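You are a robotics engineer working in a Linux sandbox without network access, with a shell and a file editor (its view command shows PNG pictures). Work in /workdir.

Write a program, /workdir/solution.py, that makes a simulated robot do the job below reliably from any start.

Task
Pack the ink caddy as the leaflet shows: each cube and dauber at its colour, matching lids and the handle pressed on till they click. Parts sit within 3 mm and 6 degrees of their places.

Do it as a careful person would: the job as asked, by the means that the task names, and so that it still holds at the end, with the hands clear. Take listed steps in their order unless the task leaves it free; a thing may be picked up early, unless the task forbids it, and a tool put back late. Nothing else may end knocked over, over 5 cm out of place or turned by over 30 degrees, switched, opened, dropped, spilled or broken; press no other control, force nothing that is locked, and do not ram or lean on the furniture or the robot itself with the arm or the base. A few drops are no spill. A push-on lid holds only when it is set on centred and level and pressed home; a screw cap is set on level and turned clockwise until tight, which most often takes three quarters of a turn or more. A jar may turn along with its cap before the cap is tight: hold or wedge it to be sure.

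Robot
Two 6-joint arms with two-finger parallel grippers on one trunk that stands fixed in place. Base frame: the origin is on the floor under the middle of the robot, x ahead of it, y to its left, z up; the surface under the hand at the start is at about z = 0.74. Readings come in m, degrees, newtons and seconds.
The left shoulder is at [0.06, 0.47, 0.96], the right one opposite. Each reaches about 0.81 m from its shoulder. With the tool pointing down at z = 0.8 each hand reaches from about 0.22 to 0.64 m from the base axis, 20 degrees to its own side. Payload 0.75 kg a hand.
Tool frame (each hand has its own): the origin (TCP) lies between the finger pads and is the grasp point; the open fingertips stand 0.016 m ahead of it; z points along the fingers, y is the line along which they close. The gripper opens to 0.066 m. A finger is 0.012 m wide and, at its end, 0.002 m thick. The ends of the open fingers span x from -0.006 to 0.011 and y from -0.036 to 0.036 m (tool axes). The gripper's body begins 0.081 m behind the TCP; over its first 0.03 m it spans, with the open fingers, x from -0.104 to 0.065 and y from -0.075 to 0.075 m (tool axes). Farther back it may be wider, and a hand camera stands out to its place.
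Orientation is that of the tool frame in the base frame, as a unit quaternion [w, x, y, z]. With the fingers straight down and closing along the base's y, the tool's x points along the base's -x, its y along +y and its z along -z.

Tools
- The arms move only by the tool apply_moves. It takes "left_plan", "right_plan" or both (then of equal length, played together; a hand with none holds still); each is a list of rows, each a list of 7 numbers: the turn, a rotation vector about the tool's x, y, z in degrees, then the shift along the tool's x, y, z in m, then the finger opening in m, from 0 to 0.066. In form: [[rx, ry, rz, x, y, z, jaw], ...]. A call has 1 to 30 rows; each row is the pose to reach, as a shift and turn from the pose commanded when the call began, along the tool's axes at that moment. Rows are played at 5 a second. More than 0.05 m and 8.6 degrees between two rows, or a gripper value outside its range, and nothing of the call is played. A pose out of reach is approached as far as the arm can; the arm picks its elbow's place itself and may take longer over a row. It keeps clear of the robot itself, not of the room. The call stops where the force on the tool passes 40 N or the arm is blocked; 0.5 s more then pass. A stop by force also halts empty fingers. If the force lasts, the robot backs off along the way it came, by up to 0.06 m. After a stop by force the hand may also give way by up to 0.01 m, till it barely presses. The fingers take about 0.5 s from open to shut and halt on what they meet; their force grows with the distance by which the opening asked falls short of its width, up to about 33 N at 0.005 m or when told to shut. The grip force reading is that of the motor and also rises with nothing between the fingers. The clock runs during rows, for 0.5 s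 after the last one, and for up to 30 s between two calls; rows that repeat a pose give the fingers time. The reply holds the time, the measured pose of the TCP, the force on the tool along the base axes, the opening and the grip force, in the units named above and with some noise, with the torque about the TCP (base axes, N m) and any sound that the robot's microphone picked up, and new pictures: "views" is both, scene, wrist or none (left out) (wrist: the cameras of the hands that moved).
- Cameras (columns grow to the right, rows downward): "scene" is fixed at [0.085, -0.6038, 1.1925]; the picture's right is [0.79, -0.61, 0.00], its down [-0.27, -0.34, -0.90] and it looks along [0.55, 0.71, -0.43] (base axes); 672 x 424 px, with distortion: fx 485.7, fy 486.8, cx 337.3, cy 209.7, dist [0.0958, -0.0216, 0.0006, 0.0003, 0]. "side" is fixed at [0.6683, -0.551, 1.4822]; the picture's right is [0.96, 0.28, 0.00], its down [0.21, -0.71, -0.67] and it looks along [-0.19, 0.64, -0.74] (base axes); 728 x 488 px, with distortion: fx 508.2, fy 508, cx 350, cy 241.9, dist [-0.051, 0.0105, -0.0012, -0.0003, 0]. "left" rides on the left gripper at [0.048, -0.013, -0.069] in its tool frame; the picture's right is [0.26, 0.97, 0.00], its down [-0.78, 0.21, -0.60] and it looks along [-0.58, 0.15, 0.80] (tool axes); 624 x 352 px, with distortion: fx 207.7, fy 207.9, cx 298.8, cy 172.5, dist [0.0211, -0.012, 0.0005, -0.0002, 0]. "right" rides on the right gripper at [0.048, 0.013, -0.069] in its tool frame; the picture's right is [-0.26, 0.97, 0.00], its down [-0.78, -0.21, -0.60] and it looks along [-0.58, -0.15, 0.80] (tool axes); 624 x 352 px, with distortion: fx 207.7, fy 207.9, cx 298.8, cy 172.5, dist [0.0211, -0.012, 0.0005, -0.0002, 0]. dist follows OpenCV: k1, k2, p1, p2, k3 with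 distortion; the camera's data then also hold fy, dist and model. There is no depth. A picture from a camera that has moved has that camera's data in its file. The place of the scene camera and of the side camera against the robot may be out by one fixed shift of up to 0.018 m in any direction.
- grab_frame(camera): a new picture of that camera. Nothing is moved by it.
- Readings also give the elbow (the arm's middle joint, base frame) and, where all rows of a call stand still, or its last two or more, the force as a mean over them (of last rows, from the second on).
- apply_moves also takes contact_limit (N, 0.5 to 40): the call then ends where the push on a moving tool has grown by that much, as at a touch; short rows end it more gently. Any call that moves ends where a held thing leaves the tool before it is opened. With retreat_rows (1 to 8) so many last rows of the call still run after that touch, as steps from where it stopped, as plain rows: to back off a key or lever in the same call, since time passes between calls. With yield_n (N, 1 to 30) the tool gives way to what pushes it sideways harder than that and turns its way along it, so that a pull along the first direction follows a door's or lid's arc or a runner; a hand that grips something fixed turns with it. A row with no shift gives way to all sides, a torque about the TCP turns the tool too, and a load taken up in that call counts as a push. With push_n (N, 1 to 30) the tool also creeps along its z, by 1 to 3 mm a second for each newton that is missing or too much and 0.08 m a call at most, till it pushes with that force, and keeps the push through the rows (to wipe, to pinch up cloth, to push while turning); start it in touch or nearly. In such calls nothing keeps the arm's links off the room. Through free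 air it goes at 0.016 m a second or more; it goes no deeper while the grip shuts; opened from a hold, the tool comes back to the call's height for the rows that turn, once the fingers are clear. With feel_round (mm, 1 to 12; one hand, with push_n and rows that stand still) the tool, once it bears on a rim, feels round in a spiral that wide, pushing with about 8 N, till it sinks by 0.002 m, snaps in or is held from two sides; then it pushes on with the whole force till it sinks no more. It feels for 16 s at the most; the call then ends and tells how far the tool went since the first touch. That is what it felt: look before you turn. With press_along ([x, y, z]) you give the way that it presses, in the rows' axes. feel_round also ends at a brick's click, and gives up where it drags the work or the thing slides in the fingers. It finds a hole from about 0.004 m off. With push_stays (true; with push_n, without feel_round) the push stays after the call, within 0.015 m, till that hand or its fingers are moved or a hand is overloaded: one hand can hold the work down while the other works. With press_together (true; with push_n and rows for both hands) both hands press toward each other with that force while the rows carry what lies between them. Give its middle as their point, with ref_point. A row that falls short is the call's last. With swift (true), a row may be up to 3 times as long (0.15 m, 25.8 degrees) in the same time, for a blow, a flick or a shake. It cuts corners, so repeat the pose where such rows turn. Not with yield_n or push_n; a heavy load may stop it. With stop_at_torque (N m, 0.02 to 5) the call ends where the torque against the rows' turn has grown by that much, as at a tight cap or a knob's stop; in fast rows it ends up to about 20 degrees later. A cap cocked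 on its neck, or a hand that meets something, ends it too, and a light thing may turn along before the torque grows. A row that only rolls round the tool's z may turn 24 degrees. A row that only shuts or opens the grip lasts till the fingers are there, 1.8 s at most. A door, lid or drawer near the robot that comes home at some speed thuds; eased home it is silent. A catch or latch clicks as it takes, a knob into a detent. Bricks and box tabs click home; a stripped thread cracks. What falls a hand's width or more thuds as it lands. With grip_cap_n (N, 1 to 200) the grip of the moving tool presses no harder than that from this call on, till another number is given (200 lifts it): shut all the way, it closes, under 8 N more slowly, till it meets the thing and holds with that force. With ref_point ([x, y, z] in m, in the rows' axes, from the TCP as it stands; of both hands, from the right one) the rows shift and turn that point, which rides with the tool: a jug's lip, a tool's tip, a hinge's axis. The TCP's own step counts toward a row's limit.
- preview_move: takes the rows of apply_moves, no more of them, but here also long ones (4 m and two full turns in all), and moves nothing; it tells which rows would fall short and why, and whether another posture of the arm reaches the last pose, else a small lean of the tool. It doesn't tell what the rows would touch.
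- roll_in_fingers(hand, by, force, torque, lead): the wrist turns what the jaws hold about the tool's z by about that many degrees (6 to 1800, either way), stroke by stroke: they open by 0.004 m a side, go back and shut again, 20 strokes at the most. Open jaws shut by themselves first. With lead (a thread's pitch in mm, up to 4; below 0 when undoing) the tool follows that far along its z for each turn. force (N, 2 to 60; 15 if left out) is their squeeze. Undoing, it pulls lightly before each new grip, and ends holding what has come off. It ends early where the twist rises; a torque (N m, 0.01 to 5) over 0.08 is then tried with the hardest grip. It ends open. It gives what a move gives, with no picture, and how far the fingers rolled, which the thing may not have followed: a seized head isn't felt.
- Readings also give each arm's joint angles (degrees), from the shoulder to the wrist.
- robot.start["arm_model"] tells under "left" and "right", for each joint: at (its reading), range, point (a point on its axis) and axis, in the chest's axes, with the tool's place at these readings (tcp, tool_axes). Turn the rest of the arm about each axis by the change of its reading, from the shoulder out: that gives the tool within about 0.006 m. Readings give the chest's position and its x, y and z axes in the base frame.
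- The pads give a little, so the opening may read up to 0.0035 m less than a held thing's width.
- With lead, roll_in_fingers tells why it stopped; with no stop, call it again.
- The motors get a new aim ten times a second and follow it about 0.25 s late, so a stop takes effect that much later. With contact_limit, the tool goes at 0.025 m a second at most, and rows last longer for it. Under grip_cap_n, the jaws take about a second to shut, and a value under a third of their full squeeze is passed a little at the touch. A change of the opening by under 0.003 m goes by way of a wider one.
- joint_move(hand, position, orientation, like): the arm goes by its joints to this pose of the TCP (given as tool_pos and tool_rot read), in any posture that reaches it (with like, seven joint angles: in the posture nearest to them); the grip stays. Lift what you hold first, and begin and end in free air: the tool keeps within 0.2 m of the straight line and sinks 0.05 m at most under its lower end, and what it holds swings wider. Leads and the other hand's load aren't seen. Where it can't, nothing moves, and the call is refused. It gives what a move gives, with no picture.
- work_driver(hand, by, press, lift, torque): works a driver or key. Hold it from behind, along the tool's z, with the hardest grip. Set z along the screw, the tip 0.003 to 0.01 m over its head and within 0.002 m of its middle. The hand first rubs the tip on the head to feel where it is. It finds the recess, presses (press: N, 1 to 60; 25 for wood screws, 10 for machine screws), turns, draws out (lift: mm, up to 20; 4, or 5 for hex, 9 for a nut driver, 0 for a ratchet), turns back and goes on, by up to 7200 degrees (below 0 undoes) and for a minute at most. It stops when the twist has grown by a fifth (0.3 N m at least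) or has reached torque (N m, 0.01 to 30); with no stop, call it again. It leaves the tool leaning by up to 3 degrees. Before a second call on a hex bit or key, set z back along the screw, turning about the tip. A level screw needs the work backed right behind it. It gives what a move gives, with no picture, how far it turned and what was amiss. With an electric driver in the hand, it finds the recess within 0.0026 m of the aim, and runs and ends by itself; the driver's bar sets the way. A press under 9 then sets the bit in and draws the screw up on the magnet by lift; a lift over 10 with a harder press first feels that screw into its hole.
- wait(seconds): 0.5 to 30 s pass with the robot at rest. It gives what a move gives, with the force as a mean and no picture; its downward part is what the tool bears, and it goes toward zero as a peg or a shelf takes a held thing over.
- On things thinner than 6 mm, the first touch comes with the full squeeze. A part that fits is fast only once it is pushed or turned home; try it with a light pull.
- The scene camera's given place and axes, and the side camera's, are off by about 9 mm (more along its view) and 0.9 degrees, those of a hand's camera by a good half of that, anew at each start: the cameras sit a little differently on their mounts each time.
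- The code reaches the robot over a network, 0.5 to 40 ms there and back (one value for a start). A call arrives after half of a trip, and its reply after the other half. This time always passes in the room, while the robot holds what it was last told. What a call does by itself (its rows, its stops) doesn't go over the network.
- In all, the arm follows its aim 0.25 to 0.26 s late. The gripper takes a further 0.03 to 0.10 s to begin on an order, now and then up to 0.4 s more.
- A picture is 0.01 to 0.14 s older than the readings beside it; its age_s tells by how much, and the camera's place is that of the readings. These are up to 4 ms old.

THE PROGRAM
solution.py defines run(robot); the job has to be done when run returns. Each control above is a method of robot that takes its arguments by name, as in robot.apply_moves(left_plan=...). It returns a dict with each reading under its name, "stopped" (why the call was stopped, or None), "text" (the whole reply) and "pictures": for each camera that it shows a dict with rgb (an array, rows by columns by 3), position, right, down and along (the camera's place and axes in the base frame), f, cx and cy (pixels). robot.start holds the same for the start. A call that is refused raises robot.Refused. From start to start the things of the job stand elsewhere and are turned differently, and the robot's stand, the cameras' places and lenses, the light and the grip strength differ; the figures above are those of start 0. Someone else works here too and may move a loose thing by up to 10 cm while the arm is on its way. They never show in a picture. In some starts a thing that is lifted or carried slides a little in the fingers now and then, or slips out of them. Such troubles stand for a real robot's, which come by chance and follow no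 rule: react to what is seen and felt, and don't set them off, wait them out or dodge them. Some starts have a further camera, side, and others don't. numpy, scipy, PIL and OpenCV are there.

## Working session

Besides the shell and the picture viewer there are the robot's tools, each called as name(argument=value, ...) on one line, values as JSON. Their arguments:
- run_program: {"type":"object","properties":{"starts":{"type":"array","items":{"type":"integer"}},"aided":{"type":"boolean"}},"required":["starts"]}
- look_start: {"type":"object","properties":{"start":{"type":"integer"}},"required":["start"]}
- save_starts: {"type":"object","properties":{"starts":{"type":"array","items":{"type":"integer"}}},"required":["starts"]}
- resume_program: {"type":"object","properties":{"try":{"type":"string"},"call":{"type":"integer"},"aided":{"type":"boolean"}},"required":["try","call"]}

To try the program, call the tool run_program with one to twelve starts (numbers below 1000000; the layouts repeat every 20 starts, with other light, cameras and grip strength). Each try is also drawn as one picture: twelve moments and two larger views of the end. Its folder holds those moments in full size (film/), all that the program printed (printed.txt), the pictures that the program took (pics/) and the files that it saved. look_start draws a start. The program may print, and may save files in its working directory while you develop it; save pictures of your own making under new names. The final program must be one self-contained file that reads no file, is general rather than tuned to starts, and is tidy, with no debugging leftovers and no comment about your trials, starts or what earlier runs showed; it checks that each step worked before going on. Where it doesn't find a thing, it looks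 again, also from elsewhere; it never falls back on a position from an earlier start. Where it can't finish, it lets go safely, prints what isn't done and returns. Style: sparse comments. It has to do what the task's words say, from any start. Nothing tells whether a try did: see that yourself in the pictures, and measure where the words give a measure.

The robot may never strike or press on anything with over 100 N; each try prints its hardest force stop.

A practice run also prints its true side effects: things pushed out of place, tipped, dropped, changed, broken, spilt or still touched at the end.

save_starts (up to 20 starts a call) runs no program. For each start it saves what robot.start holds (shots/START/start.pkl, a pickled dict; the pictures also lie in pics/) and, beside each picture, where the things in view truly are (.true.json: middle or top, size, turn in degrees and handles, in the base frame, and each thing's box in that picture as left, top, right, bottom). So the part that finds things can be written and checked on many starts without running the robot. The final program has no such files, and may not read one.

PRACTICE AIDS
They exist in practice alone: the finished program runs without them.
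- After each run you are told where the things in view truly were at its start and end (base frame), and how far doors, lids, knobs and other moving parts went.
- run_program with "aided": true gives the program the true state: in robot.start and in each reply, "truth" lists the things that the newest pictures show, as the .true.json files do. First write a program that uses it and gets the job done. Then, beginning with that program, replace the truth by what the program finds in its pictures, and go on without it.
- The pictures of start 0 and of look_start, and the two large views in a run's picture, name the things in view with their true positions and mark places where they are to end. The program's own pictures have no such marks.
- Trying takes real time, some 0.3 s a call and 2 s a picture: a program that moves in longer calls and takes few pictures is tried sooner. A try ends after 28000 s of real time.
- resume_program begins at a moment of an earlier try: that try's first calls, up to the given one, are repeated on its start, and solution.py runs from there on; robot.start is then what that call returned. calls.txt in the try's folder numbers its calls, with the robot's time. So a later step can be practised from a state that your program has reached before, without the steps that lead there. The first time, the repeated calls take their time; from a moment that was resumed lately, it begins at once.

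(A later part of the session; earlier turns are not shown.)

```bash
cd /workdir && cat src/a_geometry.py src/b_vision.py
```

```text
"""Packs the ink caddy in the leaflet's order: cubes, lids, daubers, handle.

The caddy is drawn into reach of both arms. All poses come from fitting the edges of
simple models to the wrist pictures; the caddy also serves to calibrate the arms.
"""
import itertools

import cv2
import numpy as np
from scipy.optimize import least_squares, linear_sum_assignment
from scipy.spatial.transform import Rotation

rad, deg, norm = np.radians, np.degrees, np.linalg.norm
MM = 0.001
X, Y, Z = np.eye(3)
CORNERS = np.array(list(itertools.product((-1, 1), repeat=3)))
TABLE = 0.74


# ---------------------------------------------------------------- geometry

def frame(R=np.eye(3), p=(0, 0, 0)):
    """A pose, or a stack of poses."""
    T = np.zeros((*np.broadcast_shapes(np.shape(R)[:-2], np.shape(p)[:-1]), 4, 4))
    T[..., :3, :3], T[..., :3, 3], T[..., 3, 3] = R, p, 1
    return T


def shift(x=0, y=0, z=0):
    return frame(p=(x, y, z))


def inv(T):
    return frame(T[:3, :3].T, -T[:3, :3].T @ T[:3, 3])


def apply(T, points):
    if T.ndim > 2:
        return points @ T[..., :3, :3].swapaxes(-1, -2) + T[..., None, :3, 3]
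    return np.asarray(points) @ T[:3, :3].T + T[:3, 3]


def moved(T, step):
    return frame(T[..., :3, :3], T[..., :3, 3] + step)


def rx(a):
    c, s = np.cos(a), np.sin(a)
    return np.array([[1, 0, 0], [0, c, -s], [0, s, c]])


def ry(a):
    c, s = np.cos(a), np.sin(a)
    return np.array([[c, 0, s], [0, 1, 0], [-s, 0, c]])


def rz(a):
    c, s = np.cos(a), np.sin(a)
    return np.array([[c, -s, 0], [s, c, 0], [0, 0, 1]])


def turn(vector):
    return cv2.Rodrigues(np.asarray(vector, float))[0]


def turn_of(R):
    return Rotation.from_matrix(R).as_rotvec()


def twist(x):
    return frame(turn(x[:3]), x[3:6])


def twist_of(T):
    return np.r_[turn_of(T[:3, :3]), T[:3, 3]]


def flat(x, y, yaw=0.0, z=TABLE):
    return frame(rz(yaw), (x, y, z))


def yaw_of(T):
    return np.arctan2(T[1, 0], T[0, 0])


def tilt_of(T):
    return deg(np.arccos(np.clip(T[2, 2], -1, 1)))


def unit(v):
    v = np.asarray(v, float)
    return v / np.sqrt(v * v @ np.ones((v.shape[-1], 1)) + 1e-24)


def largest(v):
    return np.maximum(np.maximum(v[..., 0], v[..., 1]), v[..., 2])


def wrap(angle, period=2 * np.pi):
    return (angle + period / 2) % period - period / 2


def spread(degrees, millimetres):
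    """Standard deviations of a twist."""
    return np.r_[rad(np.broadcast_to(degrees, 3)), MM * np.broadcast_to(millimetres, 3)]


def pointing(position, heading=0.0, lean=0.0):
    """Tool pose with the fingers down, leaning by so many degrees toward the heading."""
    return frame(rz(rad(heading)) @ ry(np.pi - rad(lean)), position)


class Box:
    def __init__(self, pose, half):
        self.pose, self.half = pose, np.asarray(half, float)

    def placed(self, T):
        return Box(T @ self.pose, self.half)

    def distance(self, points):
        beyond = abs((points - self.pose[:3, 3]) @ self.pose[:3, :3]) - self.half
        return np.sqrt(np.maximum(beyond, 0) ** 2 @ np.ones(3)) + np.minimum(largest(beyond), 0)

    def hides(self, points, eye, margin=0.0):
        """Whether the box lies between each point and the eye."""
        start = (points - self.pose[:3, 3]) @ self.pose[:3, :3]
        way = (eye - points) @ self.pose[:3, :3] + 1e-12
        middle, span = -start / way, (self.half + margin) / abs(way)
        enter, leave = largest(middle - span), -largest(-middle - span)
        return (enter < leave) & (leave > 0) & (enter < 1)

    @property
    def corners(self):
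        return apply(self.pose, CORNERS * self.half)


def block(half_x, half_y, bottom, top, x=0.0, y=0.0):
    """An upright box, given in millimetres."""
    return Box(shift(x * MM, y * MM, (bottom + top) / 2 * MM), np.array([half_x, half_y, (top - bottom) / 2]) * MM)


# ---------------------------------------------------------------- kinematics

SIDE = {"left": 1, "right": -1}
UPPER_ARM, BEND, FOREARM, HAND = np.hypot(0.0596, 0.3), np.arctan2(0.0596, 0.3), 0.3, 0.1997
LOWEST, HIGHEST = rad([-170, -60, 26, -120, 9, -168]), rad([170, 65, 150, 120, 120, 168])


def shoulder(hand):
    return np.array([0.06, 0.47 * SIDE[hand], 0.96])


def forward(hand, q):
    s = -SIDE[hand]
    waist = rz(s * q[0])
    forearm = waist @ ry(q[1] + q[2])
    R = forearm @ rz(s * q[3]) @ ry(q[4]) @ rz(s * q[5])
    upper = waist @ ry(q[1] + BEND)[:, 2] * UPPER_ARM
    return frame(R, shoulder(hand) + upper + forearm[:, 2] * FOREARM + R[:, 2] * HAND)


def inverse(hand, T):
    """Joint angles for a tool pose; beyond reach, those of the stretched arm."""
    s = -SIDE[hand]
    wrist = T[:3, 3] - T[:3, 2] * HAND - shoulder(hand)
    c = np.clip((wrist @ wrist - UPPER_ARM ** 2 - FOREARM ** 2) / (2 * UPPER_ARM * FOREARM), -1, 1)
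    bend, waist = np.arccos(c), np.arctan2(wrist[1], wrist[0])
    upper = np.arctan2(np.hypot(*wrist[:2]), wrist[2]) - np.arctan2(FOREARM * np.sin(bend), UPPER_ARM + FOREARM * c)
    M = (rz(waist) @ ry(upper + bend)).T @ T[:3, :3]
    return np.array([s * waist, upper - BEND, bend + BEND, s * np.arctan2(M[1, 2], M[0, 2]),
                     np.arccos(np.clip(M[2, 2], -1, 1)), s * np.arctan2(M[2, 1], -M[2, 0])])


def jacobian(hand, q):
    """Twist of the tool, in its own frame, for each joint."""
    back = inv(forward(hand, q))
    return np.array([twist_of(back @ forward(hand, q + step)) for step in np.eye(6) * 1e-6]).T / 1e-6


def joints_read(hand, reply):
    """Joint angles from both the joints' and the tool's readings."""
    q = rad(reply[f"{hand}_joint angles"])[[0, 1, 3, 4, 5, 6]]
    w, x, y, z = reply[f"{hand}_tool_rot"]
    read = frame(Rotation.from_quat([x, y, z, w]).as_matrix(), reply[f"{hand}_tool_pos"])
    J = jacobian(hand, q) / spread(0.06, 0.1)[:, None]
    miss = twist_of(inv(forward(hand, q)) @ read) / spread(0.06, 0.1)
    return q + np.linalg.solve(J.T @ J + np.eye(6) / rad(0.045) ** 2, J.T @ miss)


def within_limits(q):
    return bool(((q >= LOWEST) & (q <= HIGHEST)).all())


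def nominal_mount(hand):
    s = SIDE[hand]
    along = unit([-0.5756, 0.1522 * s, 0.8034])
    right = unit(np.cross(along, Z)) * np.sign(np.cross(along, Z)[1])
    return frame(np.c_[right, np.cross(along, right), along], (0.048, -0.013 * s, -0.069))


# ---------------------------------------------------------------- pictures and edge fitting

DARK = -np.ones(3) / np.sqrt(3)
HUES = {"red": (-5, 12, 0.36), "orange": (22, 6, 0.56), "yellow": (48, 10, 0.45),
        "green": (114, 24, 0.25), "blue": (217, 14, 0.35), "purple": (265, 18, 0.3)}

# ranges of hue, saturation and brightness, relative to the caddy's white
SHADES = {"wood": (17, 42, 0.25, 0.63, 0.12, 9), "black": (-360, 360, -1, 2, -1, 0.27), "white": (-360, 360, -1, 0.16, 0.4, 9),
          "paper": (-360, 360, -1, 0.1, 0.5, 9), "table": (148, 202, 0.07, 0.3, 0.2, 9), "felt": (205, 260, 0.04, 0.25, 0.2, 0.75)}
SHADES.update({name: (hue - by, hue + by, least, 2, 0.12, 9) for name, (hue, by, least) in HUES.items()})
SHADES.update({"pale " + name: (hue - by, hue + by + 5, 0.4 * least + 0.1, 2, 0.12, 9) for name, (hue, by, least) in HUES.items()})
GLARING = {"pale orange", "pale yellow"}


def sample(image, pixels):
    grid = np.asarray(pixels, np.float32)
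    values = cv2.remap(image, grid.reshape(len(grid), -1, 2), None, cv2.INTER_LINEAR)
    return values.reshape(*grid.shape[:-1], *image.shape[2:])


class View:
    """An undistorted wrist picture, with the joint angles and the opening at which it was taken."""

    def __init__(self, picture, hand, q, opening):
        self.hand, self.q, self.opening = hand, q, opening
        self.focal = np.array([picture["f"], picture.get("fy", picture["f"])])
        self.middle = np.array([picture["cx"], picture["cy"]])
        rgb = cv2.GaussianBlur(np.float32(picture["rgb"]), (0, 0), 0.55)
        lens = np.array([[self.focal[0], 0, self.middle[0]], [0, self.focal[1], self.middle[1]], [0, 0, 1]])
        grid, _ = cv2.initUndistortRectifyMap(lens, np.float64(picture.get("dist", np.zeros(5))), None, lens, rgb.shape[1::-1], cv2.CV_32FC2)
        self.rgb = np.maximum(cv2.remap(rgb, grid, None, cv2.INTER_CUBIC, borderMode=cv2.BORDER_REPLICATE), 0)
        self.free = np.float32(((grid > 1) & (grid < np.array(rgb.shape[1::-1]) - 2)).all(2))
        self.pose = self.tool = self.white = None
        self.shades = {}

    def pixels(self, points):
        """Projects points given in the camera's frame."""
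        return points[..., :2] / np.maximum(points[..., 2:], MM) * self.focal + self.middle

    def project(self, points):
        return self.pixels((points - self.pose[:3, 3]) @ self.pose[:3, :3])

    def on_plane(self, pixel, heights):
        ray = self.pose[:3, :3] @ np.r_[(pixel - self.middle) / self.focal, 1]
        return self.pose[:3, 3] + np.multiply.outer((heights - self.pose[2, 3]) / min(ray[2], -0.02), ray)

    def shows(self, points):
        return sample(self.free, self.project(np.atleast_2d(points))) > 0.99

    def shade(self, name):
        """How well each pixel has this colour, from 0 to 1."""
        if name not in self.shades:
            hue, saturation, value = cv2.split(cv2.cvtColor(self.rgb / np.float32(self.white), cv2.COLOR_RGB2HSV))
            hue[hue > 310] -= 360
            limits = list(SHADES[name])
            if name in GLARING:
                glare = self.rgb[..., 0] > 249
                limits[:3] = limits[0] + 5 * glare, limits[1] + 15 * glare, limits[2] - 0.1 * glare
            self.shades[name] = np.ones_like(hue)
            for level, low, high, soft in zip((hue, saturation, value), limits[::2], limits[1::2], (4, 0.08, 0.1)):
                self.shades[name] *= np.clip(0.5 + np.minimum(level - low, high - level) / soft, 0, 1)
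        return self.shades[name]

    def patches(self, name):
        """Middle and area of each patch of this colour."""
        mask = np.uint8(self.shade(name) * self.free > 0.5)
        mask = cv2.morphologyEx(cv2.morphologyEx(mask, cv2.MORPH_CLOSE, np.ones((5, 5))), cv2.MORPH_OPEN, np.ones((3, 3)))
        _, _, stats, middles = cv2.connectedComponentsWithStats(mask)
        return list(zip(middles[1:], stats[1:, cv2.CC_STAT_AREA]))


def table_grid(cell):
    return np.meshgrid(np.arange(0.12, 0.9, cell), np.arange(-0.6, 0.7, cell))


def match_pattern(image, cell, pattern, size, yaws):
    """The best place of a pattern in a picture of the table from above, for each yaw; the best of these first."""
    x, y = table_grid(cell)
    a, b = np.meshgrid(*[np.arange(-size, size + 1) * cell] * 2)
    matches = []
    for yaw in rad(yaws):
        kernel = pattern(a * np.cos(yaw) + b * np.sin(yaw), b * np.cos(yaw) - a * np.sin(yaw))
        score = cv2.filter2D(np.float32(image), -1, np.float32(kernel), borderType=cv2.BORDER_CONSTANT)
        best = np.unravel_index(score.argmax(), score.shape)
        matches.append((score[best], flat(x[best], y[best], yaw)))
    return [pose for _, pose in sorted(matches, key=lambda match: -match[0])]


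def edge_rows(points, along, inward, contrast):
    """Edge samples: place, direction, the way to the inner side, and the colour step going in."""
    return np.concatenate(np.broadcast_arrays(*map(np.atleast_2d, (points, along, inward, contrast))), 1).astype(float)


def line_edge(a, b, inward, contrast, count):
    a, b = np.asarray(a, float), np.asarray(b, float)
    return edge_rows(a + (b - a) * ((np.arange(count) + 0.8) / (count + 0.6))[:, None], unit(b - a), inward, contrast)


def circle_edge(centre, radius, contrast, count=16):
    a = np.arange(count) * 2 * np.pi / count
    out = np.c_[np.cos(a), np.sin(a), 0 * a]
    return edge_rows(centre + radius * out, np.cross(Z, out), -out, contrast)


def square_edges(centre, half_x, half_y, contrast, count):
    corners = centre + np.array([[1, 1, 0], [-1, 1, 0], [-1, -1, 0], [1, -1, 0]]) * [half_x, half_y, 0]
    return np.vstack([line_edge(a, b, unit(centre - (a + b) / 2), contrast, count)
                      for a, b in zip(corners, np.roll(corners, -1, 0))])


def match_edges(view, T, edges, reach):
    """Seeks each edge across its line. Gives which are in view, their normals, the place found and its strength."""
    points = apply(T, edges[:, :3])
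    at = view.pixels(points)
    along = view.pixels(points + 1e-4 * edges[:, 3:6] @ T[:3, :3].T) - at
    inward = view.pixels(points + 1e-4 * edges[:, 6:9] @ T[:3, :3].T) - at
    normal = unit(along[:, ::-1] * [-1, 1])
    normal *= np.where((normal * inward).sum(1) < 0, -1, 1)[:, None]
    steps = np.arange(-reach - 1, reach + 1.1, 0.5)
    track = at[:, None] + normal[:, None] * steps[:, None]
    colours = sample(view.rgb, track)
    gain = np.clip(100 / (colours.mean((1, 2)) + 10), 1, 3)
    level = (colours * edges[:, None, 9:]).sum(2) * gain[:, None]
    free = sample(view.free, track) > 0.99
    slope = level[:, 2:] - level[:, :-2]
    before, here, after = slope[:, :-2], slope[:, 1:-1], slope[:, 2:]
    peaks = (here >= before) & (here >= after) & (here > 2.5) & free[:, :-4] & free[:, 4:]
    merit = peaks * np.sqrt(np.maximum(here, 0)) * np.exp(-0.5 * (steps[2:-2] / (0.7 * reach)) ** 2)
    pick = np.arange(len(edges)), merit.argmax(1)
    a, b, c = before[pick], here[pick], after[pick]
    offset = steps[2:-2][pick[1]] + 0.25 * (a - c) / np.minimum(a - 2 * b + c, -1e-6)
    seen = free[:, len(steps) // 2] & (points[:, 2] > 0.015)
    return seen, normal, at + normal * offset[:, None], np.where(peaks[pick] & seen, b, 0)


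class Fit:
    """A fitted pose, with the share and number of the model's visible edge samples that lie on real edges."""

    def __init__(self, pose, share=0.0, count=0.0, information=None):
        self.pose, self.share, self.count, self.information = pose, share, count, information


def fit_pose(views, model, pose, sigma, reaches=(6, 4, 3, 2, 2), others=(), prior=None):
    """Refines a pose on the views. The model gives its edge samples for an eye in its own frame."""
    prior = inv(pose if prior is None else prior)
    fit = Fit(pose)
    for reach in reaches:
        rows, misses, strengths, visible = [], [], [], 0
        for view in views:
            eye = view.pose[:3, 3]
            edges = model(apply(inv(pose), eye))
            for box in others:
                edges = edges[~box.hides(apply(pose, edges[:, :3]), eye, MM)]
            if not len(edges):
                continue
            T = inv(view.pose) @ pose
            seen, normal, found, strength = match_edges(view, T, edges, reach)
            visible += seen.sum()
            use = strength > 0
            points, normal = edges[use, :3], normal[use]
            local = apply(T, points)
            at = view.pixels(local)
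            by_shift = np.stack([((view.pixels(local + 1e-5 * T[:3, k]) - at) * normal).sum(1) for k in range(3)], 1) / 1e-5
            rows.append(np.c_[np.cross(points, by_shift), by_shift])
            misses.append(((found[use] - at) * normal).sum(1))
            strengths.append(np.minimum(strength[use] / 10, 1))
        if sum(map(len, misses)) < 8:
            return Fit(pose)
        J, miss, strength = np.vstack(rows), np.concatenate(misses), np.concatenate(strengths)
        off, step = twist_of(prior @ pose), np.zeros(6)
        for scale in np.array([0.5, 0.3, 0.2, 0.2]) * reach:
            weight = strength / (1 + ((miss - J @ step) / scale) ** 2) ** 2 / (0.4 * reach) ** 2
            information = J.T @ (J * weight[:, None])
            step = np.linalg.solve(information + np.diag(sigma ** -2.0), J.T @ (weight * miss) - off / sigma ** 2)
        pose = pose @ twist(step)
        count = (strength * np.exp(-0.5 * ((miss - J @ step) / 0.7) ** 2)).sum()
        fit = Fit(pose, count / max(visible, 1), count, information)
    return fit
```

```bash
cd /workdir && cat src/c_caddy.py src/d_hand.py src/e_calibration.py
```

```text
# ---------------------------------------------------------------- the caddy

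PITCH, DECK, SPINE, POCKET_FLOOR = 56 * MM, 20 * MM, 32 * MM, 14 * MM
SLOTS = [(column, row) for row in (1, -1) for column in (-1, 0, 1)]
CADDY_BOXES = [block(100, 82, 0, 20), block(98, 29, 20, 32)]


def pocket(slot, height=POCKET_FLOOR):
    return np.array([slot[0] * PITCH, slot[1] * 51 * MM, height])


def colour_bar(slot):
    return np.array([slot[0] * PITCH, slot[1] * 74.5 * MM, DECK])


def hole(slot, height=SPINE):
    return np.array([slot[0] * PITCH, slot[1] * 15 * MM, height])


def caddy_marks():
    rows = []
    for slot in SLOTS:
        rows += [square_edges(pocket(slot, DECK), 17.1 * MM, 17.1 * MM, DARK, 5), circle_edge(hole(slot), 11.3 * MM, DARK)]
        for s in (-1, 1):
            middle = colour_bar(slot) + s * 3.5 * MM * Y
            rows += [line_edge(middle - 13 * MM * X, middle + 13 * MM * X, -s * Y, DARK, 4),
                     edge_rows(colour_bar(slot) + s * 14.9 * MM * X, Y, -s * X, DARK)]
    for s in (-1, 1):
        rows += [square_edges(np.array([s * 87 * MM, 0, SPINE]), 5.25 * MM, 7.25 * MM, DARK, 2),
                 line_edge((-0.09, s * 0.08, DECK), (0.09, s * 0.08, DECK), s * Y, DARK, 14)]
        rows += [line_edge((s * 0.098, t * 0.035, DECK), (s * 0.098, t * 0.075, DECK), s * X, DARK, 4) for t in (-1, 1)]
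    return np.vstack(rows)


CADDY_MARKS = caddy_marks()


def caddy_edges(eye):
    behind = CADDY_BOXES[1].hides(CADDY_MARKS[:, :3], eye, 1.5 * MM)
    return CADDY_MARKS[~behind | (CADDY_MARKS[:, 2] > DECK + MM)]


def band_pass(image, valid):
    def blur(sigma):
        return cv2.GaussianBlur(image * valid, (0, 0), sigma) / (cv2.GaussianBlur(valid, (0, 0), sigma) + 1e-3)
    return np.tanh(3 * (blur(0.8) - blur(5))) * valid


def caddy_pattern(u, v):
    u, v = abs(u), abs(v)
    across = np.minimum(u, abs(u - PITCH))
    dark = (across < 0.017) & (abs(v - 0.051) < 0.017) | (np.hypot(across, v - 0.015) < 0.011)
    dark |= (across < 0.015) & (abs(v - 0.0745) < 0.0035)
    pattern = np.float32(np.where((u > 0.098) | (v > 0.08), -0.6, -1.0 * dark))
    return band_pass(pattern, np.ones_like(pattern))


def seek_caddy(view, model=caddy_edges):
    """Finds the caddy anywhere in a view, but for a half turn."""
    x, y = table_grid(3 * MM)
    pixels = view.project(np.stack([x, y, 0 * x + TABLE + 0.024], -1))
    image = band_pass(np.log(sample(view.rgb.min(2), pixels) + 12), np.float32(sample(view.free, pixels) > 0.99))
    guesses = match_pattern(image, 3 * MM, caddy_pattern, 46, np.arange(0, 180, 5))
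    fits = [fit_pose([view], model, pose, spread(4, 15), (8, 6, 5, 4, 3, 2, 2)) for pose in guesses[:4]]
    return max(fits, key=lambda fit: fit.count)


def caddy_white(view, caddy):
    """The deck's colour in this view, from the spots that are least overexposed."""
    spots = [(u, v, 20) for u in (-88, -28, 28, 88) for v in (-72, -60, -45, 45, 60, 72)] + [(u, 0, 32) for u in (-72, -28, 28, 72)]
    spots = apply(caddy, np.array(spots) * MM)
    colours = sample(view.rgb, view.project(spots))[view.shows(spots)]
    usable = colours[np.argsort(colours.max(1))[:max(6, (colours.max(1) < 245).sum())]]
    return np.median(usable / usable.mean(1, keepdims=True), 0) * np.median(colours.mean(1))


def read_slots(views, caddy):
    """Which slot has which colour, from the bars and rings printed on the caddy."""
    ring = circle_edge(np.zeros(3), 10 * MM, DARK, 8)[:, :3]
    votes = np.zeros((6, 6))
    for view, (i, colour), (j, slot) in itertools.product(views, enumerate(HUES), enumerate(SLOTS)):
        marks = apply(caddy, np.r_[colour_bar(slot) + np.outer(np.linspace(-10, 10, 8) * MM, X), hole(slot) + ring])
        votes[i, j] += sample(view.shade("pale " + colour) * view.free, view.project(marks)).sum()
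    return {colour: SLOTS[j] for colour, j in zip(HUES, linear_sum_assignment(-votes)[1])}


# ---------------------------------------------------------------- the mats and the leaflet

MAT = 9 * MM
LIGHT = unit([1, 0.5, 0])
RACK, SOCKETS = block(14, 116, 9, 21.3, 70), [block(13.8, 12.1, 9, 24.5, 67.8, y) for y in (-87, 87)]
LEAFLET = Box(frame(ry(rad(28))) @ shift(0.01, 0, 0.149), (0.014, 0.215, 0.155))


def top_edges(box, contrast, count):
    return square_edges(box.pose[:3, 3] + box.half * Z, *box.half[:2], contrast, count)


class Mat:
    """A felt mat with the wooden holders that are fixed on it."""

    def __init__(self, felt, holders, marks):
        self.felt, self.holders, self.pose = felt, holders, None
        self.marks = np.vstack([top_edges(felt, DARK, 25), *marks])

    def edges(self, eye):
        return self.marks


def both_mats():
    holes = [circle_edge(np.array([70, y, 21.3]) * MM, 8.5 * MM, DARK, 10) for y in range(-100, 101, 40)]
    return {"left": Mat(block(91.3, 129.5, -20, 9), [RACK], [top_edges(RACK, LIGHT, 14), *holes]),
            "right": Mat(block(96.5, 130, -20, 9), SOCKETS, [top_edges(box, LIGHT, 5) for box in SOCKETS])}


def against_table(views, name, height):
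    """A picture from above that is 1 where the views show this colour and -1 where they show the table."""
    x, y = table_grid(4 * MM)
    total, count = 0, 0.5
    for view in views:
        pixels = view.project(np.stack([x, y, 0 * x + TABLE + height], -1))
        table, free = sample(view.shade("table"), pixels), sample(view.free, pixels)
        total, count = total + free * (sample(view.shade(name), pixels) * (1 - table) - table), count + free
    return total / count


def seek_mat(views, hand):
    def pattern(u, v):
        outside = np.maximum(abs(u) - 0.094, abs(v) - 0.13)
        return -np.sign(outside) * (abs(outside) < 0.02)
    image = against_table(views, "felt", MAT) * (SIDE[hand] * table_grid(4 * MM)[1] > 0)
    return match_pattern(image, 4 * MM, pattern, 45, np.arange(-44, 45, 2))[0]


def seek_leaflet(views):
    def pattern(u, v):
        return np.where((u > 0) & (abs(v) < 0.21), 1, -1) * (abs(u) < 0.016) * (abs(v) < 0.226)
    return match_pattern(against_table(views, "paper", 0), 4 * MM, pattern, 60, np.arange(-30, 31, 1.5))[0]


# ---------------------------------------------------------------- the gripper

OPEN = 0.066
TIP = np.array([3.5, 0, 16]) * MM
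WEDGE = np.array([[-1.5, 0, 16], [8.5, 0, 16], [8.5, 1.8, 16], [-1.5, 1.8, 16], [-27, 7.2, -55], [19, 7, -50],
                  [19.5, 26.5, -39], [-27, 25, -55]]) * MM
KNUCKLE = np.array([[22.5 + 7.6 * np.cos(a), y, -52.3 + 7.6 * np.sin(a)]
                    for a in rad(range(0, 360, 20)) for y in (6.8, 24.5)]) * MM
ROOT = np.array([[x, y, z] for x, z in ((23, -50), (23, -76), (-25, -58), (-10, -76)) for y in (6.8, 24.5)]) * MM


def on_finger(points, side, opening):
    return (np.asarray(points) + Y * opening / 2) * [1, side, 1]


def finger_edges(opening):
    rows = []
    for side in (1, -1):
        far, near, outer, far_root, near_root = on_finger(np.r_[WEDGE[:3], [[-0.0234, 0.00615, -0.045],
                                                                           [0.01664, 0.0203, -0.025]]], side, opening)
        rows += [line_edge(far, far_root, [1, side, 0], DARK, 24), line_edge(outer, near_root, [-1, -side, 0], DARK, 14),
                 line_edge(far + MM * X, near - MM * X, -Z, DARK, 3)]
    return np.vstack(rows)


def paint(view, points, margin):
    """Takes the outline of points, given in the camera's frame, out of the usable picture."""
    corners = np.clip(view.pixels(points), -5000, 5000)
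    hull = cv2.convexHull(corners.round().astype(np.int32))
    cv2.fillConvexPoly(view.free, hull, 0)
    cv2.polylines(view.free, [hull], True, 0, 2 * margin + 1)


def hide_fingers(view, mount):
    for side in (1, -1):
        for piece, margin in ((WEDGE, 2), (KNUCKLE, 4), (ROOT, 6)):
            paint(view, apply(inv(mount), on_finger(piece, side, view.opening)), margin)


def fit_fingers(view, hand):
    """The tool's pose in the camera's frame, from the outline of the empty fingers."""
    edges, nominal = finger_edges(view.opening), inv(nominal_mount(hand))
    view.pose = np.eye(4)
    best = Fit(nominal)
    for step in sorted(itertools.product((0, -8 * MM, 8 * MM), repeat=3), key=norm):
        fit = fit_pose([view], lambda eye: edges, nominal @ shift(*step), spread(0.6, 5), (16, 12, 8, 5, 3, 2, 2), prior=nominal)
        best = max(best, fit, key=lambda f: f.share)
        if best.share > 0.88:
            break
    return best


# ---------------------------------------------------------------- calibration

def whitening(fit, floor):
    covariance = np.linalg.inv(fit.information + np.diag(spread(10, 50) ** -2.0)) + np.diag(floor ** 2)
    return np.linalg.cholesky(np.linalg.inv(covariance)).T


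class Calibration:
    """Joint offsets, hand shifts and camera mounts of both arms, from sightings of the fingers, the caddy and the mats."""

    def __init__(self):
        self.errors = {hand: np.zeros(15) for hand in SIDE}
        self.mounts = {hand: nominal_mount(hand) for hand in SIDE}
        self.fingers, self.whites, self.sightings, self.places = {}, {}, [], {}

    def tool(self, hand, q):
        return forward(hand, q + self.errors[hand][:6]) @ shift(*self.errors[hand][6:9])

    def joints(self, hand, T):
        q = inverse(hand, T @ shift(*-self.errors[hand][6:9])) - self.errors[hand][:6]
        return np.r_[q[:5], wrap(q[5])]

    def place(self, view):
        view.tool = self.tool(view.hand, view.q)
        view.pose, view.white = view.tool @ self.mounts[view.hand], self.whites.get(view.hand)

    def add_fingers(self, hand, fit):
        self.fingers[hand] = fit.pose, whitening(fit, spread(0.15, 0.2))
        self.mounts[hand] = inv(fit.pose)

    def add_sighting(self, mark, view, fit):
        """Notes the sight of a thing that lies flat on the table, and has not moved since it was seen under this mark."""
        self.places.setdefault(mark, np.r_[fit.pose[:2, 3], yaw_of(fit.pose)])
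        self.sightings.append((view.hand, view.q, inv(view.pose) @ fit.pose, whitening(fit, spread(0.15, 0.5)), mark))

    def pose_of(self, mark):
        return flat(*self.places[mark])

    def solve(self):
        def take(x):
            self.errors, self.places = dict(zip(SIDE, x[:30].reshape(2, 15))), dict(zip(self.places, x[30:].reshape(-1, 3)))
            self.mounts = {hand: twist(self.errors[hand][9:]) @ inv(self.fingers[hand][0]) for hand in SIDE}

        def misses(x):
            take(x)
            rows = [weight @ twist_of(inv(self.tool(hand, q) @ self.mounts[hand] @ seen) @ self.pose_of(mark))
                    for hand, q, seen, weight, mark in self.sightings]
            for hand, error in self.errors.items():
                rows += [error[:6] / rad([1.5, 0.8, 0.8, 3, 2, 3]), error[6:9] / (3 * MM), self.fingers[hand][1] @ error[9:]]
            return np.concatenate(rows)

        start = np.concatenate([*self.errors.values(), *self.places.values()])
        take(least_squares(misses, start, loss="soft_l1", f_scale=2, x_scale=0.01, ftol=1e-3).x)
```

```bash
cd /workdir && cat src/f_parts.py src/g_arm.py src/h_scene.py
```

```text
# ---------------------------------------------------------------- the parts

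def chroma(rgb):
    rgb = np.asarray(rgb, float)
    return rgb - rgb.mean(-1, keepdims=True)


PALETTE = {"red": (190, 45, 55), "orange": (220, 120, 45), "yellow": (220, 190, 45),
           "green": (70, 145, 65), "blue": (55, 120, 200), "purple": (120, 65, 170)}
TINT = {colour: unit(chroma(rgb)) for colour, rgb in PALETTE.items()}
WOOD, WALNUT = unit(chroma((200, 160, 115))), unit((-0.2, -0.7, -0.7))
FACES = np.array([X, Y, -X, -Y])


def stack_edges(eye, levels, contrast, corner=0.0):
    """Outline of a convex stack of squares, each given by its half width and height in millimetres."""
    half, z = np.array(levels).T * MM
    sides = [(FACES @ eye - half[i]) * (z[i + 1] - z[i]) + (eye[2] - z[i]) * (half[i] - half[i + 1]) > 0
             for i in range(len(z) - 1)]
    front = np.array([np.full(4, eye[2] < z[0]), *sides, np.full(4, eye[2] > z[-1])])
    rows = []
    for k, i in itertools.product(range(4), range(len(z))):
        out, along = FACES[k], FACES[(k + 1) % 4]
        if front[i, k] != front[i + 1, k]:
            middle, end = out * half[i] + z[i] * Z, along * (half[i] - corner)
            rows.append(line_edge(middle - end, middle + end, unit(z.mean() * Z - middle), contrast, 7))
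        if i and front[i, k] != front[i, (k + 1) % 4]:
            a, b = [(out + along) * (half[j] - corner) + z[j] * Z for j in (i - 1, i)]
            aside = unit(np.cross(Z, eye - a))
            aside *= np.sign(aside @ a)
            rows.append(line_edge(a + aside * corner, b + aside * corner, -aside, contrast, int(1 + (b - a)[2] / 0.0045)))
    return np.vstack(rows)


def box_edges(eye, box, contrast, counts):
    """Outline of an upright box, with so many samples on its edges along x, y and z."""
    centre, half, axes = box.pose[:3, 3], box.half, np.eye(3)
    rows = [np.zeros((0, 12))]
    for k, s, t in itertools.product(range(3), (1, -1), (1, -1)):
        i, j = (k + 1) % 3, (k + 2) % 3
        if counts[k] and (s * (eye - centre)[i] > half[i]) != (t * (eye - centre)[j] > half[j]):
            out, end = s * half[i] * axes[i] + t * half[j] * axes[j], half[k] * axes[k]
            rows.append(line_edge(centre + out - end, centre + out + end, -unit(out), contrast, counts[k]))
    return np.vstack(rows)


def rod_edges(eye, radius, heights, contrast):
    toward, swing = np.arctan2(eye[1], eye[0]), np.arccos(min(radius / np.hypot(*eye[:2]), 1))
    outs = [np.array([np.cos(a), np.sin(a), 0]) for a in (toward - swing, toward + swing)]
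    return np.vstack([edge_rows(out * radius + np.outer(heights, Z), Z, -out, contrast) for out in outs])


def arc_edges(eye, radius, height, inward, contrast, angles=(-50, -25, 0, 25, 50)):
    a = np.arctan2(eye[1], eye[0]) + rad(angles)
    out = np.c_[np.cos(a), np.sin(a), 0 * a]
    return edge_rows(out * radius + height * Z, np.cross(Z, out), inward, contrast)


def dome_edges(eye, radius, bottom, top, contrast):
    size = np.array([radius, radius, top - bottom])
    sight = (eye - bottom * Z) / size
    way, distance = unit(sight), norm(sight)
    across, a = unit(np.cross(way, Z)), rad(np.arange(0, 181, 18))[:, None]
    ball = way / distance + np.sqrt(max(1 - distance ** -2, 0)) * (np.cos(a) * across + np.sin(a) * np.cross(across, way))
    points, normals = ball * size + bottom * Z, unit(ball / size)
    return edge_rows(points, unit(np.cross(normals, eye - points)), -normals, contrast)


def face_spots(half, height, ticks):
    """Points and normals on the four sides of a square prism, given in millimetres."""
    return np.array([[*(out * half + np.cross(Z, out) * tick + height * Z) * MM, *out] for out in FACES for tick in ticks])


def plate_spots(height, up, ticks):
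    return np.array([[x * MM, y * MM, height * MM, 0, 0, up] for x in ticks for y in ticks])


def ring_spots(radius, height, rise=0):
    out = -circle_edge(np.zeros(3), 1, DARK, 8)[:, 6:9]
    return np.c_[(out * radius + height * Z) * MM, out * np.cos(rad(rise)) + Z * np.sin(rad(rise))]


def attitudes(tilts, headings, spins):
    return np.array([rz(rad(h)) @ ry(rad(t)) @ rz(rad(s)) for t in tilts for h in headings for s in spins])


SPINS, COMPASS = range(0, 90, 15), range(0, 360, 15)


class Part:
    """A thing to pack. Its frame has z up from the middle of its foot."""

    def __init__(self, colour=None):
        self.colour, self.shade, self.tint = colour, colour, TINT.get(colour)
        self.pose, self.packed = None, False

    def __str__(self):
        return " ".join(filter(None, (self.colour, type(self).__name__.lower())))

    @property
    def middle(self):
        return apply(self.pose, self.height / 2 * Z)

    def solids(self, pose=None):
        return [box.placed(self.pose if pose is None else pose) for box in self.boxes]


class Cube(Part):
    width, height = 33 * MM, 20 * MM
    boxes = [block(16.5, 16.5, 0, 13.2), block(14, 14, 13.2, 19.7)]
    hull = np.vstack([box.corners for box in boxes])
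    painted = boxes[1]
    skin = {None: np.r_[plate_spots(19.7, 1, (-9, 0, 9)), face_spots(14, 15.5, (-7, 7))],
            "black": np.r_[face_spots(16.5, 9.5, (-11, 0, 11)), plate_spots(0, -1, (-10, 0, 10))]}
    attitudes = [attitudes([0], [0], SPINS), attitudes([20], range(0, 360, 45), SPINS), attitudes([90], COMPASS, [0])]

    def edges(self, eye):
        body = stack_edges(eye, [(16.4, 0), (16.5, 13.2)], DARK)
        pad = stack_edges(eye, [(14.05, 13.2), (14.05, 16.4), (12.1, 19.7)], self.tint)
        return np.vstack([body[~block(14, 14, 13.2, 17).hides(body[:, :3], eye, 1.5 * MM)],
                          pad[~block(16, 16, 0, 12.5).hides(pad[:, :3], eye)]])


class Lid(Part):
    width, height = 33 * MM, 10.6 * MM
    boxes = [block(16.4, 16.4, 0, 10.6)]
    hull = boxes[0].corners
    painted = boxes[0]
    skin = {None: np.r_[plate_spots(10.6, 1, (-12.5, 12.5)), ring_spots(13.5, 10.6, 90), face_spots(16.4, 5, (-10, 0, 10)),
                        plate_spots(0, -1, (-10, 0, 10))],
            "white": ring_spots(7.5, 10.6, 90)}
    attitudes = [attitudes([0], [0], SPINS), attitudes([18], range(0, 360, 45), SPINS), attitudes([180], [0], SPINS)]

    def __init__(self, colour):
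        super().__init__(colour)
        self.shade = "pale " + colour

    def edges(self, eye):
        outline = stack_edges(eye, [(16.4, 0), (16.4, 10.6)], self.tint, 2.3 * MM)
        if eye[2] < self.height + 0.15 * norm(eye):
            return outline
        return np.vstack([outline, circle_edge(self.height * Z, 10 * MM, unit(-self.tint - 0.7 * DARK))])


class Dauber(Part):
    width, height = 16 * MM, 48 * MM
    boxes = [block(7.3, 7.3, 0, 47)]
    hull = np.r_[ring_spots(7.8, 0), ring_spots(7.8, 42), ring_spots(3, 48)][:, :3]
    painted = block(7, 7, 29, 47)
    skin = {None: np.r_[plate_spots(48, 1, [0]), ring_spots(4.5, 46, 55), ring_spots(7.6, 41, 10), ring_spots(7.8, 32.5)],
            "wood": np.vstack([ring_spots(7.8, height) for height in (3, 10, 17, 24)])}
    attitudes = [attitudes([0], [0], [0]), attitudes([90], COMPASS, [0]), attitudes([66], COMPASS, [0])]

    def edges(self, eye):
        paint = unit(self.tint - 0.6 * WOOD)
        rows = [rod_edges(eye, 8 * MM, np.arange(3, 28, 3.5) * MM, WOOD), rod_edges(eye, 8 * MM, np.array([31, 34]) * MM, self.tint),
                dome_edges(eye, 7.7 * MM, 41 * MM, 48 * MM, self.tint), arc_edges(eye, 8 * MM, 29 * MM, Z, paint),
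                arc_edges(eye, 8 * MM * np.sign(eye[2]), 0, Z, WOOD)]
        return np.vstack(rows)


class Handle(Part):
    width, height = 16 * MM, 91 * MM
    boxes = [block(91.5, 7.5, 72, 90.5), block(4.7, 6.8, 0, 72, 87), block(4.7, 6.8, 0, 72, -87)]
    hull = np.vstack([box.corners for box in boxes])

    def edges(self, eye):
        rows = []
        for box, counts in zip(self.boxes, [(30, 3, 3), (0, 0, 14), (0, 0, 14)]):
            edges = box_edges(eye, box, WALNUT, counts)
            for other in self.boxes:
                if other is not box:
                    edges = edges[~other.hides(edges[:, :3], eye, 1.5 * MM)]
            rows.append(edges)
        return np.vstack(rows)


# ---------------------------------------------------------------- arm control

STIFFNESS = np.array([155, 265, 260, 70, 40, 10])


def lead(q, sense):
    """How far past these angles the joints are told to go, against weight and friction, when moving in this sense."""
    lower = np.sin(q[1] + q[2])
    weight = -np.array([0, 1.17 * np.sin(q[1] + BEND) + 0.78 * lower, 0.41 * lower, 0, 0, 0])
    return rad(weight + sense * np.array([0.14, 0.38 - 0.56 * weight[1], 0.42, 0.18, 0.2, 0.15]))


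def eased(count):
    s = np.arange(1, count + 1) / count
    return s * s * (3 - 2 * s)


def between(A, B, share):
    return frame(A[:3, :3] @ turn(share * turn_of(A[:3, :3].T @ B[:3, :3])), A[:3, 3] + share * (B - A)[:3, 3])


class Arm:
    """One arm, driven in calibrated coordinates. Its soft joints are told to go past their aims."""

    def __init__(self, robot, hand, calibration):
        self.robot, self.hand, self.calibration = robot, hand, calibration
        self.jaw, self.load = OPEN, None
        self.read(robot.start)
        self.aim, self.sense, self.bias, self.force = self.q, np.zeros(6), np.zeros(6), np.zeros(3)
        self.command = self.q + lead(self.q, 0)

    def read(self, reply):
        self.q = joints_read(self.hand, reply)
        self.reply, self.opening = reply, reply[f"{self.hand}_width"]

    def synchronise(self):
        """Makes the commanded pose known, which all rows refer to."""
        command = self.q + lead(self.q, 0)
        T = forward(self.hand, command)
        x, y, z, w = Rotation.from_matrix(T[:3, :3]).as_quat()
        self.read(self.robot.joint_move(hand=self.hand, position=T[:3, 3].tolist(), orientation=[w, x, y, z],
                                        like=list(self.reply[f"{self.hand}_joint angles"])))
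        self.command, self.aim, self.sense, self.bias = command, self.q, np.zeros(6), np.zeros(6)

    @property
    def pose(self):
        return self.calibration.tool(self.hand, self.q)

    @property
    def target(self):
        return self.calibration.tool(self.hand, self.aim)

    def joints_for(self, T):
        return self.calibration.joints(self.hand, T)

    def reaches(self, T):
        return within_limits(self.joints_for(T))

    def send(self, commands):
        back = inv(forward(self.hand, self.command))
        steps = [twist_of(back @ forward(self.hand, command)) for command in commands]
        rows = np.array([[*deg(step[:3]), *step[3:], self.jaw] for step in steps]).tolist()
        self.read(self.robot.apply_moves(**{f"{self.hand}_plan": rows}, views="none"))
        self.command = commands[-1]
        return self.reply["stopped"]

    def give(self, q, force):
        """The joints' deflection when the fingertips push with this force."""
        T, J = forward(self.hand, q), jacobian(self.hand, q)
        push = T[:3, :3].T @ force
        return J.T @ np.r_[np.cross(TIP, push), push] / STIFFNESS

    def play(self, path, forces=None):
        """Follows a path of joint angles, in free air or pushing with these forces; gives the reason if it was stopped."""
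        commands, last = [], self.aim
        for k, q in enumerate(path):
            going = abs(q - last) > rad(0.05)
            self.sense, last = np.where(going, np.sign(q - last), self.sense), np.where(going, q, last)
            commands.append(q + lead(q, self.sense) + self.bias + (0 if forces is None else self.give(q, forces[k])))
        commands.append(commands[-1])
        for k in range(0, len(commands), 30):
            stopped = self.send(commands[k:k + 30])
            if stopped:
                self.command, self.aim, self.force = self.q, self.q, np.zeros(3)
                return stopped
        self.aim, self.force = path[-1], np.zeros(3) if forces is None else forces[-1]
        if forces is None:
            self.bias, self.aim = self.bias + 0.6 * (self.aim - self.q), self.q
        return None

    def slide(self, T, step=0.02):
        """Moves the tool along a straight line, by at most this much a row."""
        start = self.target
        change = twist_of(inv(start) @ T)
        count = int(1.5 * max(norm(change[3:]) / step, norm(change[:3]) / rad(5))) + 1
        return self.play([self.joints_for(between(start, T, s)) for s in eased(count)])

    def work(self, stages, step=2 * MM):
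        """Moves the tool slowly, in touch with something, through stages that each give a pose and a force."""
        path, forces = [], []
        for (A, a), (B, b) in zip([(self.target, self.force), *stages], stages):
            change = twist_of(inv(A) @ B)
            count = int(max(norm(change[3:]) / step, norm(change[:3]) / rad(1.5), norm(b - a) / 5)) + 1
            shares = np.minimum(np.arange(1, count + 2) / count, 1)
            path += [self.joints_for(between(A, B, s)) for s in shares]
            forces += [a + s * (b - a) for s in shares]
        return self.play(path, forces)

    def swing(self, q):
        """Moves the joints evenly to these angles."""
        poses = [forward(self.hand, self.aim + s * (q - self.aim)) for s in np.linspace(0, 1, 9)]
        steps = np.array([twist_of(inv(a) @ b) for a, b in zip(poses, poses[1:])])
        count = int(12 * max(norm(steps[:, 3:], axis=1).max() / 0.032, norm(steps[:, :3], axis=1).max() / rad(7))) + 2
        return self.play([self.aim + s * (q - self.aim) for s in eased(count)])

    def grip(self, opening):
        self.jaw = opening
        self.send([self.command] * 2)

    def look(self):
        picture = self.robot.grab_frame(camera=self.hand)["pictures"][self.hand]
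        view = View(picture, self.hand, self.q, self.opening)
        self.calibration.place(view)
        hide_fingers(view, self.calibration.mounts[self.hand])
        return view


# ---------------------------------------------------------------- what is where

JITTER = np.r_[np.zeros((1, 6)), np.random.default_rng(0).normal(size=(120, 6))]
HALO = unit(np.array([way for way in itertools.product((-1, -0.4, 0.4, 1), repeat=3) if max(map(abs, way)) == 1]))
HALO /= abs(HALO).max(1, keepdims=True)


def top_of(boxes, points, grow=0.0):
    """Height of the highest of these upright boxes at each point, or of the table."""
    height = np.full(points.shape[:-1], TABLE)
    for box in boxes:
        inside = abs((points - box.pose[:3, 3]) @ box.pose[:3, :2]) < box.half[:2] + grow
        height = np.maximum(height, (inside[..., 0] & inside[..., 1]) * (box.pose[2, 3] + box.half[2]))
    return height


class Scene:
    """Where everything was last seen."""

    def __init__(self):
        self.mats, self.handle = both_mats(), Handle()
        self.cubes, self.lids, self.daubers = ([kind(colour) for colour in HUES] for kind in (Cube, Lid, Dauber))
        self.parts = [*self.cubes, *self.lids, *self.daubers, self.handle]
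        self.caddy = self.slots = self.leaflet = None

    def floors(self):
        return [mat.felt.placed(mat.pose) for mat in self.mats.values() if mat.pose is not None]

    def holders(self):
        holders = [box.placed(mat.pose) for mat in self.mats.values() if mat.pose is not None for box in mat.holders]
        return holders + [box.placed(self.caddy) for box in CADDY_BOXES]

    def things(self, but=()):
        return [box for part in self.parts if part.pose is not None and part not in but for box in part.solids()]

    def likeness(self, part, poses, views):
        """How well the colours in the views agree with the part at each pose, from 0 to 1, and how much of it is in view."""
        halo = apply(part.painted.pose, HALO * (part.painted.half + 3.5 * MM))
        groups = [(spots[:, :3], spots[:, 3:], shade or part.shade) for shade, spots in part.skin.items()]
        score, shown = 1, []
        for spots, normals, shade in groups + [(halo, None, part.shade)]:
            points = apply(poses, spots)
            bare = 1 if normals is None else points[..., 2] > top_of(self.holders(), points, -2 * MM) - MM
            agreed = weights = seen = np.zeros(len(poses))
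            for view in views:
                pixels = view.project(points)
                free = sample(view.free, pixels) > 0.99
                if not free.any():
                    continue
                eye = (view.pose[:3, 3] - poses[:, None, :3, 3]) @ poses[:, :3, :3]
                value = sample(view.shade(shade), pixels)
                if normals is None:
                    value, facing = 1 - value, ~part.painted.hides(2 * spots - eye, eye, 2.5 * MM)
                else:
                    facing = np.maximum((unit(eye - spots) * normals) @ np.ones(3) - 0.15, 0)
                weight, nearness = facing * bare * free, (0.15 / norm(eye[:, 0], axis=1)) ** 2
                seen = np.maximum(seen, weight.sum(1) / (facing.sum(1) + 1e-6))
                agreed, weights = agreed + nearness * (weight * value).sum(1), weights + nearness * weight.sum(1)
            score = score * ((agreed + 0.1) / (weights + 0.2)) ** (2 if normals is None else 1)
            shown.append(seen)
        return score, shown[0]

    def resting(self, part, turns, view, pixel):
        """Poses with these turns in which the part rests on something and its paint shows at the pixel."""
        centre, levels = part.painted.pose[:3, 3], TABLE + np.array([[0], [MAT], [DECK], [SPINE]])
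        hull = apply(frame(turns), part.hull - centre)
        lowest = hull[np.arange(len(turns)), hull[..., 2].argmin(1)]
        middles = view.on_plane(pixel, levels - lowest[:, 2])
        caddy = [box.placed(self.caddy) for box in CADDY_BOXES]
        floor, top = top_of(self.floors(), middles + lowest, -6 * MM), top_of(self.floors() + caddy, middles + lowest, 6 * MM)
        poses = frame(turns, middles - turns @ centre)[(floor < levels + 2 * MM) & (top > levels - 2 * MM)]
        return poses[self.possible(part, poses)]

    def possible(self, part, poses):
        """Only an upright part can stand inside a holder."""
        core = apply(poses, np.outer([0.15, 0.5, 0.85], part.height * Z))
        return (poses[:, 2, 2] > 0.9) | (np.min([box.distance(core) for box in self.holders()], (0, 2)) > MM)

    def sharpen(self, part, pose, views):
        """Fits a guessed pose to the colours and then to the edges. A level part stays level."""
        level, centre = abs(pose[2, 2]) > 0.999, part.painted.pose[:3, 3]
        for scale in (1, 0.5, 0.25):
            steps = JITTER * scale * spread([0, 0, 6] if level else [5, 5, 6], [3.5, 3.5, 0])
            turns = Rotation.from_rotvec(steps[:, :3]).as_matrix() @ pose[:3, :3]
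            poses = frame(turns, apply(pose, centre) + steps[:, 3:] - turns @ centre)
            pose = poses[(self.likeness(part, poses, views)[0] - 0.003 * norm(JITTER, axis=1)).argmax()]
        sigma = spread([0.5, 0.5, 8], [3, 3, 1.2]) if level else spread(8, 3)
        return fit_pose(views, part.edges, pose, sigma, (4, 3, 2, 2), self.screens(part, pose))

    def screens(self, part, pose):
        """The boxes that may hide some of the part."""
        return [box for box in self.holders() + self.things([part]) if box.distance(pose[:3, 3]) < 0.08]

    def find(self, part, views, within=np.inf):
        """Searches the views for the part, or only so near to its last place. Gives the best pose and how good that is."""
        patches = []
        for view, shade in itertools.product(views, {part.colour, part.shade}):
            for pixel, area in view.patches(shade):
                spot, eye = view.on_plane(pixel, TABLE + 0.02), view.pose[:3, 3]
                size = np.sqrt(area) * norm(spot - eye) / view.focal[0] / part.width
                printed = LEAFLET.placed(self.leaflet @ shift(0.02)).hides(view.on_plane(pixel, TABLE + 0.04), eye)
                astray = part.pose is not None and norm((spot - part.middle)[:2]) > within
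                if 0.3 < size < 3 and norm(spot - eye) < 0.45 and not printed and not astray:
                    patches.append((view, pixel))
        best = (None, 0)
        for turns, odds in zip(part.attitudes, (1, 0.88, 0.8)):
            guesses = []
            for view in views:
                for poses in [self.resting(part, turns, view, pixel) for source, pixel in patches if source is view]:
                    if len(poses):
                        guesses += list(poses[np.argsort(-self.likeness(part, poses, [view])[0])[:2]])
            scores = self.likeness(part, np.array(guesses), views)[0] if guesses else []
            for score, guess in sorted(zip(scores, guesses), key=lambda pair: -pair[0])[:2]:
                if score > 0.4 * best[1]:
                    close = sorted(views, key=lambda view: norm((view.pose - guess)[:3, 3]) + (self.likeness(part, guess[None], [view])[1][0] < 0.5))
                    fit = self.sharpen(part, guess, close[:3])
                    score = odds * self.likeness(part, fit.pose[None], close[:3])[0][0] * (0.3 + 0.7 * fit.share)
                    score *= self.possible(part, fit.pose[None])[0]
                    best = max(best, (fit.pose, score), key=lambda pair: pair[1])
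        return best
```

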